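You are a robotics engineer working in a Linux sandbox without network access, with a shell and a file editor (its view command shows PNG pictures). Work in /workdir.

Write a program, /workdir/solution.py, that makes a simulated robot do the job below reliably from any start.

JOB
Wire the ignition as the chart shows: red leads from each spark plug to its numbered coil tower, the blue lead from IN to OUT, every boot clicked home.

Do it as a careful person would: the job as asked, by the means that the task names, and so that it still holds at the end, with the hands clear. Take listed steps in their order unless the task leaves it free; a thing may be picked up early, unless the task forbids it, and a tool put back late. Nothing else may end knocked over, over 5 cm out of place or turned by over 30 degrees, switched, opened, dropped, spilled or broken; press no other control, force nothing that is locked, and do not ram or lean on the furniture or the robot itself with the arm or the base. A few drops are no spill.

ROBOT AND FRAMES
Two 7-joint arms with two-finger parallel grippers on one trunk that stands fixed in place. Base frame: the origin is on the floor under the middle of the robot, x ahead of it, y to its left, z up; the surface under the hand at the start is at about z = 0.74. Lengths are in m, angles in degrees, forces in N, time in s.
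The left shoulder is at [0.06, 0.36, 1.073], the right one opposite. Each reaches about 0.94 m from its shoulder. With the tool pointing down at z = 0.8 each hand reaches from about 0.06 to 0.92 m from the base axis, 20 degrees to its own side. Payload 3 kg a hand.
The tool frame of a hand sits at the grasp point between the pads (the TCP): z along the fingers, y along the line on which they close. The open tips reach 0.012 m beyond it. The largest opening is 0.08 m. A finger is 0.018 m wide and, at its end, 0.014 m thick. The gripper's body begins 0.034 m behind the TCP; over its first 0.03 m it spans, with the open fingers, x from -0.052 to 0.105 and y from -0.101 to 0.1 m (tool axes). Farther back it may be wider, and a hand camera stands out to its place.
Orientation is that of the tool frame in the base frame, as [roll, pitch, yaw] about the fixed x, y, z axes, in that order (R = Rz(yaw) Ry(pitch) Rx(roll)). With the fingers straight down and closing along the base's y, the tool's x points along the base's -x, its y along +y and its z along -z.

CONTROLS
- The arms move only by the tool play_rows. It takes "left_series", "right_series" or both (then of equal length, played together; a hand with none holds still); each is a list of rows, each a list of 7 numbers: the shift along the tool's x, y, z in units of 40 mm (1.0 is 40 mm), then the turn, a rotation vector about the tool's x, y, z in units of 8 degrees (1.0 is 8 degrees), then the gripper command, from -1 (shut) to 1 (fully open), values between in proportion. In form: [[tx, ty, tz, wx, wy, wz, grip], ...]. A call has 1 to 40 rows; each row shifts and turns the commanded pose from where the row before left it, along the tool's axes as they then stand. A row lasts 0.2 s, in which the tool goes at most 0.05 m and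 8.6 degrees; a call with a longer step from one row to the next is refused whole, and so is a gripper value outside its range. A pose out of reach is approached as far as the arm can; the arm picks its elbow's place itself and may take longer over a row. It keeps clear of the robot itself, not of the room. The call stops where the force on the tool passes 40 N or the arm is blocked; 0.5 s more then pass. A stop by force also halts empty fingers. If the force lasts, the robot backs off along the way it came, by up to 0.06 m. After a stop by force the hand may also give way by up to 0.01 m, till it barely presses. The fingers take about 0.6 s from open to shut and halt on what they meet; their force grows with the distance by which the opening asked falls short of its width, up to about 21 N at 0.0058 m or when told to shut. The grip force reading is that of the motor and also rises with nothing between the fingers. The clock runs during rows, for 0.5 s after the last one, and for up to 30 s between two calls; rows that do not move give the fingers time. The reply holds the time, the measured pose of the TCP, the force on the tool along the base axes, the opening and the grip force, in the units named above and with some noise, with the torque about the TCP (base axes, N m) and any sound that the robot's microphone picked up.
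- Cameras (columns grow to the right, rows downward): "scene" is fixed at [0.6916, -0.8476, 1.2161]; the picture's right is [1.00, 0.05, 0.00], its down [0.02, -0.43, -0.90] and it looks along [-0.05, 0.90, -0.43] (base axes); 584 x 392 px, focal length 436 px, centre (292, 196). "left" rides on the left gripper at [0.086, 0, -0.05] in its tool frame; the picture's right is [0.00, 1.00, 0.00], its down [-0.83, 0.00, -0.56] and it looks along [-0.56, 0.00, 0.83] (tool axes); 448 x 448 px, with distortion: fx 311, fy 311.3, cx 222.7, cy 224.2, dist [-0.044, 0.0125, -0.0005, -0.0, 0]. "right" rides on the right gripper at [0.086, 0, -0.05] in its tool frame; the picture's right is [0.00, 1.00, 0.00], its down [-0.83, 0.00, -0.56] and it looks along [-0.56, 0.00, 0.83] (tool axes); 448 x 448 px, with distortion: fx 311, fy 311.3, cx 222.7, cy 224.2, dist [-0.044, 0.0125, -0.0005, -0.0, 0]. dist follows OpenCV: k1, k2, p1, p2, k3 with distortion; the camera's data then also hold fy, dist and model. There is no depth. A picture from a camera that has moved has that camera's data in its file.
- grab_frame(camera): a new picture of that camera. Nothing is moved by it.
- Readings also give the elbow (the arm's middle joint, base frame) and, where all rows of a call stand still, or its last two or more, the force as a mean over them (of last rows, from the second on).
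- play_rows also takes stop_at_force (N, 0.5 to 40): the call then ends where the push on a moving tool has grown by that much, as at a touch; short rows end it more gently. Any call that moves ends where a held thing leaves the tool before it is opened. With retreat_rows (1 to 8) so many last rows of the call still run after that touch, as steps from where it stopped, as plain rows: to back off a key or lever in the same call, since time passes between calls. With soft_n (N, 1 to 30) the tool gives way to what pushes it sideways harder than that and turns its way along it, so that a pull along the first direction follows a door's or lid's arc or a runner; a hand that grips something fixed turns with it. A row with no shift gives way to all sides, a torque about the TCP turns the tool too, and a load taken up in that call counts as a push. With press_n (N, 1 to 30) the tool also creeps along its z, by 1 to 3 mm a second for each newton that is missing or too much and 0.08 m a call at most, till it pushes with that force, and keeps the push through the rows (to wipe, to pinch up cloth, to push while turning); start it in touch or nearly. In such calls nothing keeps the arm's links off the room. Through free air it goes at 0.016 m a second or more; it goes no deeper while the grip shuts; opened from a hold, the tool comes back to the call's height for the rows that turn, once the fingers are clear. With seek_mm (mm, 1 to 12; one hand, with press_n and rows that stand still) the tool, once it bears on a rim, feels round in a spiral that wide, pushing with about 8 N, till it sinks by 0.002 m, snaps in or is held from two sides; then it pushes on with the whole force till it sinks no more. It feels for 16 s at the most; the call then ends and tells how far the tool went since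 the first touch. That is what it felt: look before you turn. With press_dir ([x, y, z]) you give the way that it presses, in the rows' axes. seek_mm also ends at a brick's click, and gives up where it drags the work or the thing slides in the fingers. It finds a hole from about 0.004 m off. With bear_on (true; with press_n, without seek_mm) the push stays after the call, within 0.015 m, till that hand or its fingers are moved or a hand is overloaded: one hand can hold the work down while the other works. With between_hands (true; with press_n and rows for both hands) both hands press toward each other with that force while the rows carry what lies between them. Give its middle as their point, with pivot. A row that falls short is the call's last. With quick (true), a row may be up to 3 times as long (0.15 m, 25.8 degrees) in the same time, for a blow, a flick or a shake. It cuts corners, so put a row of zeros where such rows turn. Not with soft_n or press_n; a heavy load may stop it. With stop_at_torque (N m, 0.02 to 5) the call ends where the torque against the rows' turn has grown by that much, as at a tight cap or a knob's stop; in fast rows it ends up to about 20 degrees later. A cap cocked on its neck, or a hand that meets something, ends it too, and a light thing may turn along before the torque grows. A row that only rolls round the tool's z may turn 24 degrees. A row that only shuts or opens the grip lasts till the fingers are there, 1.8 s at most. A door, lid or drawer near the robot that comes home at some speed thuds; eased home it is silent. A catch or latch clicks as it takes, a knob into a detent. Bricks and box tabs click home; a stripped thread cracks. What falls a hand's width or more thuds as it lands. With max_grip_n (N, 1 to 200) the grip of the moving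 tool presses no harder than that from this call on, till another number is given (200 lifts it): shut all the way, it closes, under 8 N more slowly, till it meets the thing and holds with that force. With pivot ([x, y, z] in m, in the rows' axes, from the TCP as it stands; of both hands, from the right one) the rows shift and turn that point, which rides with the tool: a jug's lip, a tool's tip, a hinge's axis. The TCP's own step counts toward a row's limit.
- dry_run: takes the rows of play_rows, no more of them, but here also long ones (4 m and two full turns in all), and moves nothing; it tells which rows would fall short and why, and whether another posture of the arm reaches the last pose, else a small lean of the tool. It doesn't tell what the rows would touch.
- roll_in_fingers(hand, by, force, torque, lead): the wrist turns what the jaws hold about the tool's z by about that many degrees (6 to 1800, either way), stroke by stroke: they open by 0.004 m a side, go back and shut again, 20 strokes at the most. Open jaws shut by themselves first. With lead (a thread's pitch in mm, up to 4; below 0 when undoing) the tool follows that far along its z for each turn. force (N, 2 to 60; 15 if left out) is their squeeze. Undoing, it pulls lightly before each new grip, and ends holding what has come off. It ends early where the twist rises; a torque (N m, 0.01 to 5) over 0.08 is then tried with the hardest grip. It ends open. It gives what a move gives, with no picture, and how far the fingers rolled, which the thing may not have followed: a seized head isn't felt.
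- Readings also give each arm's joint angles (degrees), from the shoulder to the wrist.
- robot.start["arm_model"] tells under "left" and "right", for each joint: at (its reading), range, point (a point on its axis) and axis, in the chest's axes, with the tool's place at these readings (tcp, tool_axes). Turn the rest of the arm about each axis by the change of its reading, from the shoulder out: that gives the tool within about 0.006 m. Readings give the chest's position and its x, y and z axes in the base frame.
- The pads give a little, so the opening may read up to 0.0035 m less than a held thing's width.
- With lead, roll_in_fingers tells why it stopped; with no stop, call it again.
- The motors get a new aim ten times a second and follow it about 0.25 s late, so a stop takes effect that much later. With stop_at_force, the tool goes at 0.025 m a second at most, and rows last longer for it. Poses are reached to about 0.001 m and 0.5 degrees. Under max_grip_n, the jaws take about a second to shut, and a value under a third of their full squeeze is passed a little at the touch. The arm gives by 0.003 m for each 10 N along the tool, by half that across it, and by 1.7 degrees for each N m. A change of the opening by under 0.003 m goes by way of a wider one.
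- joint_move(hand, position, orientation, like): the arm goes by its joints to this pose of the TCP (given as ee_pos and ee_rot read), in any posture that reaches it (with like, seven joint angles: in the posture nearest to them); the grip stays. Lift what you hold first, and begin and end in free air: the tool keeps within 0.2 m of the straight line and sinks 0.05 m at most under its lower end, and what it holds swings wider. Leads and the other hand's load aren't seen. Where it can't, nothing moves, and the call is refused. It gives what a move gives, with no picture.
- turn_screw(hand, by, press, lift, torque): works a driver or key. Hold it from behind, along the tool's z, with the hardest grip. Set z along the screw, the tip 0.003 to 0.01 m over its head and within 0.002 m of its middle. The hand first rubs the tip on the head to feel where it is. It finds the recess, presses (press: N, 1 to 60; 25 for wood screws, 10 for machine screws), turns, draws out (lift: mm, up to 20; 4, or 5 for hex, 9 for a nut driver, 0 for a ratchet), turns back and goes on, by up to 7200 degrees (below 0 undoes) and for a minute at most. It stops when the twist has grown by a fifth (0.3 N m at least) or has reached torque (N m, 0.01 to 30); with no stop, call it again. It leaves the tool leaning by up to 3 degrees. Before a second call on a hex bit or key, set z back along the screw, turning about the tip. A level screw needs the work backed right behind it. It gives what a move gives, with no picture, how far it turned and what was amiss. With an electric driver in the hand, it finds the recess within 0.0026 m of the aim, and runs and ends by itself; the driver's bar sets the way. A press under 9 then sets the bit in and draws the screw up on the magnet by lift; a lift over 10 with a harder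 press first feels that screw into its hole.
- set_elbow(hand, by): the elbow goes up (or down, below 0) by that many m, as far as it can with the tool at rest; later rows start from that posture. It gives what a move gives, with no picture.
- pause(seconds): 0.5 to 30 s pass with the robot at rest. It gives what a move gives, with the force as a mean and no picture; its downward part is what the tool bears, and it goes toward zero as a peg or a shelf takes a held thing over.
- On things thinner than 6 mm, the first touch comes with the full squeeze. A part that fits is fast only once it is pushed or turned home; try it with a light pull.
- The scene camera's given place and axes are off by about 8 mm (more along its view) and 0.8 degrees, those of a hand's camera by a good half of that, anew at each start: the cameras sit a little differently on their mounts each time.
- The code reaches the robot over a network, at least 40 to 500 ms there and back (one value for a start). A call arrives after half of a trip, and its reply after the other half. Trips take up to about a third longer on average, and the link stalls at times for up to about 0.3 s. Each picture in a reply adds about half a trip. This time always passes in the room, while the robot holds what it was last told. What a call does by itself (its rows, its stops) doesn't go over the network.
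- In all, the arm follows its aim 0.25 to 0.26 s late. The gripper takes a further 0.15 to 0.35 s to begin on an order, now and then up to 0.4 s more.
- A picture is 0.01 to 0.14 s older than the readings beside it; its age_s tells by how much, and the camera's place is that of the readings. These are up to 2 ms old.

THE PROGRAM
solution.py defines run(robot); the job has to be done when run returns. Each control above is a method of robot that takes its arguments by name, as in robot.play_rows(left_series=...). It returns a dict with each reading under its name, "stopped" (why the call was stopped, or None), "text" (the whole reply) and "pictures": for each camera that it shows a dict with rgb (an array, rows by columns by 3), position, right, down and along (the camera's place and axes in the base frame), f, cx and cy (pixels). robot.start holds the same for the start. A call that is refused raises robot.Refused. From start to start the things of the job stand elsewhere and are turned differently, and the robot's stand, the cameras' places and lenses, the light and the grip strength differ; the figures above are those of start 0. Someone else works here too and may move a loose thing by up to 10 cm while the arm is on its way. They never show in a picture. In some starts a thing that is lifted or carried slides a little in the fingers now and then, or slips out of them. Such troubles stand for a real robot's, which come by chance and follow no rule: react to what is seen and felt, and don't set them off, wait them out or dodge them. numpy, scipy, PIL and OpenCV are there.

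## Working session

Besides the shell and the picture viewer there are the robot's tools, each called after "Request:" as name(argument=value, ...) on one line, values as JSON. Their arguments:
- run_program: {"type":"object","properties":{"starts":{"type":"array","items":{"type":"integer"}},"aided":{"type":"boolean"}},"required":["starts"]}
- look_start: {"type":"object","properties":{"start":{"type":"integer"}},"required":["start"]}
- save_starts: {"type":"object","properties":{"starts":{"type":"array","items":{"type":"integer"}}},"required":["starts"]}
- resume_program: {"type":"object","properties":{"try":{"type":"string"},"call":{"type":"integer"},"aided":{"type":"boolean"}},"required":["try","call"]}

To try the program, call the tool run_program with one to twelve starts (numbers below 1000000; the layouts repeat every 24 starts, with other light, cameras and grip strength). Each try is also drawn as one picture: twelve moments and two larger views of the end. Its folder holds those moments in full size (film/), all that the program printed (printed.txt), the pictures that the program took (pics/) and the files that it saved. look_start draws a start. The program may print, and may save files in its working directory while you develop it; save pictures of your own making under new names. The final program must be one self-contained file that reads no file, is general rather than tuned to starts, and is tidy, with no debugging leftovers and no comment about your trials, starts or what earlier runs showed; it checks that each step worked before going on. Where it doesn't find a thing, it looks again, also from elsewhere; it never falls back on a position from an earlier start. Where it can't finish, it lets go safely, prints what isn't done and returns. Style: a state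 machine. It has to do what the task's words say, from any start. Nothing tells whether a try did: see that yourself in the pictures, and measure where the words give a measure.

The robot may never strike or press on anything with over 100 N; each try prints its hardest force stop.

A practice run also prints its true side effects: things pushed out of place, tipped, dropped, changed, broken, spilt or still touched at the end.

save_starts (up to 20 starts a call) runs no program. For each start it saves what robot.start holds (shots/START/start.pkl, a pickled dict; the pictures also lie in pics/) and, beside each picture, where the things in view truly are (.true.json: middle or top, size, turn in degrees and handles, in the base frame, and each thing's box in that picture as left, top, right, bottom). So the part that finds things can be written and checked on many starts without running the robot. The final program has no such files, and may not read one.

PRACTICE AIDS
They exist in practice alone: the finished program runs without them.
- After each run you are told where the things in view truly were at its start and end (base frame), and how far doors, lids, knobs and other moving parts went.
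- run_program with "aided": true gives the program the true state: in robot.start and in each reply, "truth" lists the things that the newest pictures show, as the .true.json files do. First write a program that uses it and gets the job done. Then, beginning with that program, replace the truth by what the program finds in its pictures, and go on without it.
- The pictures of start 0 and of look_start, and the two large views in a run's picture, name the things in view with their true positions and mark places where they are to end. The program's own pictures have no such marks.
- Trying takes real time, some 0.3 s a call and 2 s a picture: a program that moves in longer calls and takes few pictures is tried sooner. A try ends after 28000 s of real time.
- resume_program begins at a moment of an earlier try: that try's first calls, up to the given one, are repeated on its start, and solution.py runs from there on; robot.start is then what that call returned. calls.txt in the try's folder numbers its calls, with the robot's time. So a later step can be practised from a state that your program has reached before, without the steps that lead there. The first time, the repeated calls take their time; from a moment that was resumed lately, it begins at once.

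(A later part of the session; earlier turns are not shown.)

Request:
run_program(starts=[7212,7214,7215,7217,7220,7221,7223])

```text
start 7212: the program ran to its end; ended at 1765 s after 636 calls; force stops 0; side effects: none; picture: runs/042_start7212/film.png
truly, at the start (base frame, m): red lead middle [0.663, 0.101, 0.744]; black lead boot middle [0.569, 0.183, 0.749], turned 32.0 degrees; black lead boot middle [0.63, 0.221, 0.749], turned 32.0 degrees; red lead middle [0.679, -0.112, 0.744]; black lead boot middle [0.591, -0.029, 0.749], turned 29.0 degrees; black lead boot middle [0.641, 0.008, 0.749], turned 34.0 degrees; red lead middle [0.635, -0.223, 0.746]; black lead boot middle [0.569, -0.328, 0.749], turned 166.0 degrees; black lead boot middle [0.638, -0.348, 0.749], turned 164.0 degrees; red lead middle [0.779, 0.314, 0.744]; black lead boot middle [0.692, 0.225, 0.749], turned 153.0 degrees; black lead boot middle [0.756, 0.191, 0.749], turned 153.0 degrees; blue lead middle [0.776, -0.39, 0.744]; blue lead boot middle [0.693, -0.333, 0.749], turned 34.0 degrees; blue lead boot middle [0.753, -0.292, 0.749], turned 34.0 degrees
truly, at the end (base frame, m): red lead middle [0.691, -0.047, 0.774]; black lead boot middle [0.788, 0.086, 0.795], turned -90.0 degrees; black lead boot middle [0.788, -0.179, 0.795], turned -90.0 degrees; red lead middle [0.671, -0.03, 0.779]; black lead boot middle [0.788, 0.026, 0.795], turned -90.0 degrees; black lead boot middle [0.788, -0.089, 0.795], turned -90.0 degrees; red lead middle [0.694, 0.005, 0.777]; black lead boot middle [0.788, -0.134, 0.795], turned -90.0 degrees; black lead boot middle [0.788, 0.146, 0.795], turned -90.0 degrees; red lead middle [0.687, 0.08, 0.777]; black lead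 boot middle [0.788, -0.044, 0.795], turned -90.0 degrees; black lead boot middle [0.788, 0.206, 0.795], turned -90.0 degrees; blue lead middle [0.696, -0.265, 0.78]; blue lead boot middle [0.788, -0.224, 0.795], turned -90.0 degrees; blue lead boot middle [0.788, -0.309, 0.795], turned -90.0 degrees
All five leads are wired and clicked home.

start 7214: the program ran to its end; ended at 1521 s after 562 calls; force stops 0; side effects: none; picture: runs/042_start7214/film.png
truly, at the start (base frame, m): red lead middle [0.616, 0.173, 0.744]; black lead boot middle [0.579, 0.292, 0.749], turned 0.0 degrees; black lead boot middle [0.651, 0.292, 0.749], turned 0.0 degrees; red lead middle [0.737, -0.133, 0.744]; black lead boot middle [0.695, -0.015, 0.749], turned 3.0 degrees; black lead boot middle [0.767, -0.012, 0.749], turned 3.0 degrees; red lead middle [0.616, -0.237, 0.744]; black lead boot middle [0.579, -0.356, 0.749], turned 179.0 degrees; black lead boot middle [0.651, -0.356, 0.749], turned 179.0 degrees; red lead middle [0.718, 0.179, 0.744]; black lead boot middle [0.708, 0.055, 0.749], turned -168.0 degrees; black lead boot middle [0.778, 0.07, 0.749], turned -168.0 degrees; blue lead middle [0.649, -0.325, 0.75]; blue lead boot middle [0.605, -0.234, 0.749], turned 3.0 degrees; blue lead boot middle [0.677, -0.23, 0.749], turned 3.0 degrees
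truly, at the end (base frame, m): red lead middle [0.691, -0.047, 0.775]; black lead boot middle [0.788, 0.086, 0.795], turned -90.0 degrees; black lead boot middle [0.788, -0.179, 0.795], turned -90.0 degrees; red lead middle [0.686, 0.08, 0.778]; black lead boot middle [0.788, 0.206, 0.795], turned -90.0 degrees; black lead boot middle [0.788, -0.044, 0.795], turned -90.0 degrees; red lead middle [0.671, -0.03, 0.779]; black lead boot middle [0.788, -0.089, 0.795], turned -90.0 degrees; black lead boot middle [0.788, 0.026, 0.795], turned -90.0 degrees; red lead middle [0.694, 0.005, 0.777]; black lead boot middle [0.788, -0.134, 0.795], turned -90.0 degrees; black lead boot middle [0.788, 0.146, 0.795], turned -90.0 degrees; blue lead middle [0.695, -0.267, 0.785]; blue lead boot middle [0.788, -0.224, 0.795], turned -90.0 degrees; blue lead boot middle [0.788, -0.309, 0.795], turned -90.0 degrees
All five leads are wired and clicked home.

start 7215: the program ran to its end; ended at 1294 s after 548 calls; force stops 0; side effects: none; picture: runs/042_start7215/film.png
truly, at the start (base frame, m): red lead middle [0.63, 0.238, 0.744]; black lead boot middle [0.573, 0.353, 0.749], turned 10.0 degrees; black lead boot middle [0.657, 0.359, 0.749], turned 6.0 degrees; red lead middle [0.601, -0.131, 0.746]; black lead boot middle [0.596, -0.006, 0.749], turned -14.0 degrees; black lead boot middle [0.665, -0.024, 0.749], turned -14.0 degrees; red lead middle [0.617, -0.209, 0.746]; black lead boot middle [0.567, -0.324, 0.749], turned 174.0 degrees; black lead boot middle [0.639, -0.331, 0.749], turned 173.0 degrees; red lead middle [0.709, 0.26, 0.749]; black lead boot middle [0.792, 0.177, 0.766], turned -122.0 degrees; black lead boot middle [0.785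, 0.176, 0.749], turned -153.0 degrees; blue lead middle [0.698, -0.354, 0.744]; blue lead boot middle [0.723, -0.256, 0.749], turned -35.0 degrees; blue lead boot middle [0.781, -0.298, 0.749], turned -35.0 degrees
truly, at the end (base frame, m): red lead middle [0.687, 0.08, 0.778]; black lead boot middle [0.788, 0.206, 0.795], turned -90.0 degrees; black lead boot middle [0.788, -0.044, 0.795], turned -90.0 degrees; red lead middle [0.694, 0.005, 0.778]; black lead boot middle [0.788, 0.146, 0.795], turned -90.0 degrees; black lead boot middle [0.788, -0.134, 0.795], turned -90.0 degrees; red lead middle [0.691, -0.046, 0.773]; black lead boot middle [0.788, -0.179, 0.795], turned -90.0 degrees; black lead boot middle [0.788, 0.086, 0.795], turned -90.0 degrees; red lead middle [0.671, -0.03, 0.78]; black lead boot middle [0.788, -0.089, 0.795], turned -90.0 degrees; black lead boot middle [0.788, 0.026, 0.795], turned -90.0 degrees; blue lead middle [0.696, -0.265, 0.78]; blue lead boot middle [0.788, -0.224, 0.795], turned -90.0 degrees; blue lead boot middle [0.788, -0.309, 0.795], turned -90.0 degrees
All five leads are wired and clicked home.

start 7217: the program ran to its end; ended at 1484 s after 633 calls; force stops 0; side effects: none; picture: runs/042_start7217/film.png
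truly, at the start (base frame, m): red lead middle [0.675, 0.182, 0.744]; black lead boot middle [0.587, 0.271, 0.749], turned 28.0 degrees; black lead boot middle [0.651, 0.304, 0.749], turned 28.0 degrees; red lead middle [0.685, -0.097, 0.744]; black lead boot middle [0.658, -0.002, 0.749], turned 24.0 degrees; black lead boot middle [0.724, 0.027, 0.749], turned 23.0 degrees; red lead middle [0.586, -0.194, 0.744]; black lead boot middle [0.551, -0.313, 0.749], turned -179.0 degrees; black lead boot middle [0.623, -0.313, 0.749], turned -179.0 degrees; red lead middle [0.657, 0.331, 0.744]; black lead boot middle [0.684, 0.209, 0.749], turned -150.0 degrees; black lead boot middle [0.747, 0.245, 0.749], turned -150.0 degrees; blue lead middle [0.753, -0.247, 0.744]; blue lead boot middle [0.714, -0.154, 0.749], turned 1.0 degrees; blue lead boot middle [0.786, -0.152, 0.749], turned 2.0 degrees
truly, at the end (base frame, m): red lead middle [0.672, 0.02, 0.778]; black lead boot middle [0.788, 0.076, 0.795], turned -90.0 degrees; black lead boot middle [0.788, -0.039, 0.795], turned -90.0 degrees; red lead middle [0.7, 0.065, 0.773]; black lead boot middle [0.788, 0.196, 0.795], turned -90.0 degrees; black lead boot middle [0.788, -0.084, 0.795], turned -90.0 degrees; red lead middle [0.692, 0.004, 0.77]; black lead boot middle [0.788, -0.129, 0.795], turned -90.0 degrees; black lead boot middle [0.788, 0.136, 0.795], turned -90.0 degrees; red lead middle [0.687, 0.131, 0.776]; black lead boot middle [0.788, 0.006, 0.795], turned -90.0 degrees; black lead boot middle [0.788, 0.256, 0.795], turned -90.0 degrees; blue lead middle [0.696, -0.215, 0.78]; blue lead boot middle [0.788, -0.174, 0.795], turned -90.0 degrees; blue lead boot middle [0.788, -0.259, 0.795],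 turned -90.0 degrees
right hand, red lead: it slipped out; looking again
left hand, red lead: it slipped out; looking again
All five leads are wired and clicked home.

start 7220: the program ran to its end; ended at 1185 s after 495 calls; force stops 0; side effects: none; picture: runs/042_start7220/film.png
truly, at the start (base frame, m): red lead middle [0.549, 0.269, 0.744]; black lead boot middle [0.569, 0.392, 0.749], turned -26.0 degrees; black lead boot middle [0.633, 0.36, 0.749], turned -26.0 degrees; red lead middle [0.709, -0.009, 0.744]; black lead boot middle [0.649, 0.1, 0.749], turned 12.0 degrees; black lead boot middle [0.719, 0.116, 0.749], turned 12.0 degrees; red lead middle [0.667, -0.317, 0.746]; black lead boot middle [0.666, -0.441, 0.749], turned -165.0 degrees; black lead boot middle [0.727, -0.426, 0.749], turned -166.0 degrees; red lead middle [0.709, 0.389, 0.744]; black lead boot middle [0.687, 0.266, 0.749], turned -173.0 degrees; black lead boot middle [0.758, 0.274, 0.749], turned -174.0 degrees; blue lead middle [0.71, -0.247, 0.744]; blue lead boot middle [0.706, -0.146, 0.749], turned -18.0 degrees; blue lead boot middle [0.774, -0.169, 0.749], turned -19.0 degrees
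truly, at the end (base frame, m): red lead middle [0.694, 0.055, 0.777]; black lead boot middle [0.788, 0.196, 0.795], turned -90.0 degrees; black lead boot middle [0.788, -0.084, 0.795], turned -90.0 degrees; red lead middle [0.691, 0.003, 0.774]; black lead boot middle [0.788, 0.136, 0.795], turned -90.0 degrees; black lead boot middle [0.788, -0.129, 0.795], turned -90.0 degrees; red lead middle [0.671, 0.02, 0.779]; black lead boot middle [0.788, -0.039, 0.795], turned -90.0 degrees; black lead boot middle [0.788, 0.076, 0.795], turned -90.0 degrees; red lead middle [0.686, 0.131, 0.777]; black lead boot middle [0.788, 0.006, 0.795], turned -90.0 degrees; black lead boot middle [0.788, 0.256, 0.795], turned -90.0 degrees; blue lead middle [0.696, -0.215, 0.779]; blue lead boot middle [0.788, -0.174, 0.795], turned -90.0 degrees; blue lead boot middle [0.788, -0.259, 0.795], turned -90.0 degrees
All five leads are wired and clicked home.

start 7221: the program ran to its end; ended at 1235 s after 557 calls; force stops 0; side effects: none; picture: runs/042_start7221/film.png
truly, at the start (base frame, m): red lead middle [0.578, 0.208, 0.744]; black lead boot middle [0.571, 0.332, 0.749], turned -13.0 degrees; black lead boot middle [0.641, 0.316, 0.749], turned -13.0 degrees; red lead middle [0.661, -0.06, 0.745]; black lead boot middle [0.638, 0.027, 0.749], turned 29.0 degrees; black lead boot middle [0.701, 0.061, 0.749], turned 28.0 degrees; red lead middle [0.606, -0.215, 0.744]; black lead boot middle [0.588, -0.339, 0.749], turned -171.0 degrees; black lead boot middle [0.659, -0.328, 0.749], turned -172.0 degrees; red lead middle [0.719, 0.253, 0.744]; black lead boot middle [0.713, 0.128, 0.749], turned -166.0 degrees; black lead boot middle [0.783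, 0.146, 0.749], turned -166.0 degrees; blue lead middle [0.737, -0.22, 0.744]; blue lead boot middle [0.675, -0.141, 0.749], turned 17.0 degrees; blue lead boot middle [0.744, -0.12, 0.749], turned 17.0 degrees
truly, at the end (base frame, m): red lead middle [0.687, 0.13, 0.778]; black lead boot middle [0.788, 0.256, 0.795], turned -90.0 degrees; black lead boot middle [0.788, 0.006, 0.795], turned -90.0 degrees; red lead middle [0.697, 0.015, 0.773]; black lead boot middle [0.788, 0.136, 0.795], turned -90.0 degrees; black lead boot middle [0.788, -0.129, 0.795], turned -90.0 degrees; red lead middle [0.671, 0.02, 0.779]; black lead boot middle [0.788, -0.039, 0.795], turned -90.0 degrees; black lead boot middle [0.788, 0.076, 0.795], turned -90.0 degrees; red lead middle [0.694, 0.057, 0.777]; black lead boot middle [0.788, -0.084, 0.795], turned -90.0 degrees; black lead boot middle [0.788, 0.196, 0.795], turned -90.0 degrees; blue lead middle [0.696, -0.215, 0.78]; blue lead boot middle [0.788, -0.174, 0.795], turned -90.0 degrees; blue lead boot middle [0.788, -0.259, 0.795], turned -90.0 degrees
All five leads are wired and clicked home.

start 7223: the program ran to its end; ended at 1239 s after 510 calls; force stops 0; side effects: none; picture: runs/042_start7223/film.png
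truly, at the start (base frame, m): red lead middle [0.649, 0.201, 0.744]; black lead boot middle [0.656, 0.325, 0.749], turned -20.0 degrees; black lead boot middle [0.723, 0.301, 0.749], turned -20.0 degrees; red lead middle [0.744, -0.07, 0.744]; black lead boot middle [0.654, 0.016, 0.749], turned 29.0 degrees; black lead boot middle [0.717, 0.051, 0.749], turned 29.0 degrees; red lead middle [0.574, -0.274, 0.744]; black lead boot middle [0.573, -0.398, 0.749], turned -163.0 degrees; black lead boot middle [0.642, -0.378, 0.749], turned -163.0 degrees; red lead middle [0.775, 0.269, 0.744]; black lead boot middle [0.718, 0.158, 0.749], turned 170.0 degrees; black lead boot middle [0.789, 0.145, 0.749], turned 170.0 degrees; blue lead middle [0.713, -0.376, 0.744]; blue lead boot middle [0.712, -0.276, 0.749], turned -20.0 degrees; blue lead boot middle [0.779, -0.301, 0.749], turned -20.0 degrees
truly, at the end (base frame, m): red lead middle [0.694, 0.005, 0.778]; black lead boot middle [0.788, 0.146, 0.795], turned -90.0 degrees; black lead boot middle [0.788, -0.134, 0.795], turned -90.0 degrees; red lead middle [0.691, -0.046, 0.774]; black lead boot middle [0.788, 0.086, 0.795], turned -90.0 degrees; black lead boot middle [0.788, -0.179, 0.795], turned -90.0 degrees; red lead middle [0.671, -0.03, 0.78]; black lead boot middle [0.788, -0.089, 0.795], turned -90.0 degrees; black lead boot middle [0.788, 0.026, 0.795], turned -90.0 degrees; red lead middle [0.686, 0.08, 0.777]; black lead boot middle [0.788, -0.044, 0.795], turned -90.0 degrees; black lead boot middle [0.788, 0.206, 0.795], turned -90.0 degrees; blue lead middle [0.697, -0.265, 0.779]; blue lead boot middle [0.788, -0.224, 0.795], turned -90.0 degrees; blue lead boot middle [0.788, -0.309,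 0.795], turned -90.0 degrees
All five leads are wired and clicked home.
```

```bash
cd /workdir; cmp solution.py /tmp/solution_040.py && echo same; grep -n -i "truth\|pickle\|open(\|debug\|trial run\|start [0-9]\|TODO" solution.py; cat runs/04[012]_*/printed.txt | sed 's/.*lead: //' | sort | uniq -c
```

```text
same
     24 All five leads are wired and clicked home.
      1 it hangs over the edge; laying it down again
      1 it is no longer gripped; looking again
      1 it sits askew in the fingers; putting it back
      8 it slipped out; looking again
      1 missed; looking again
```

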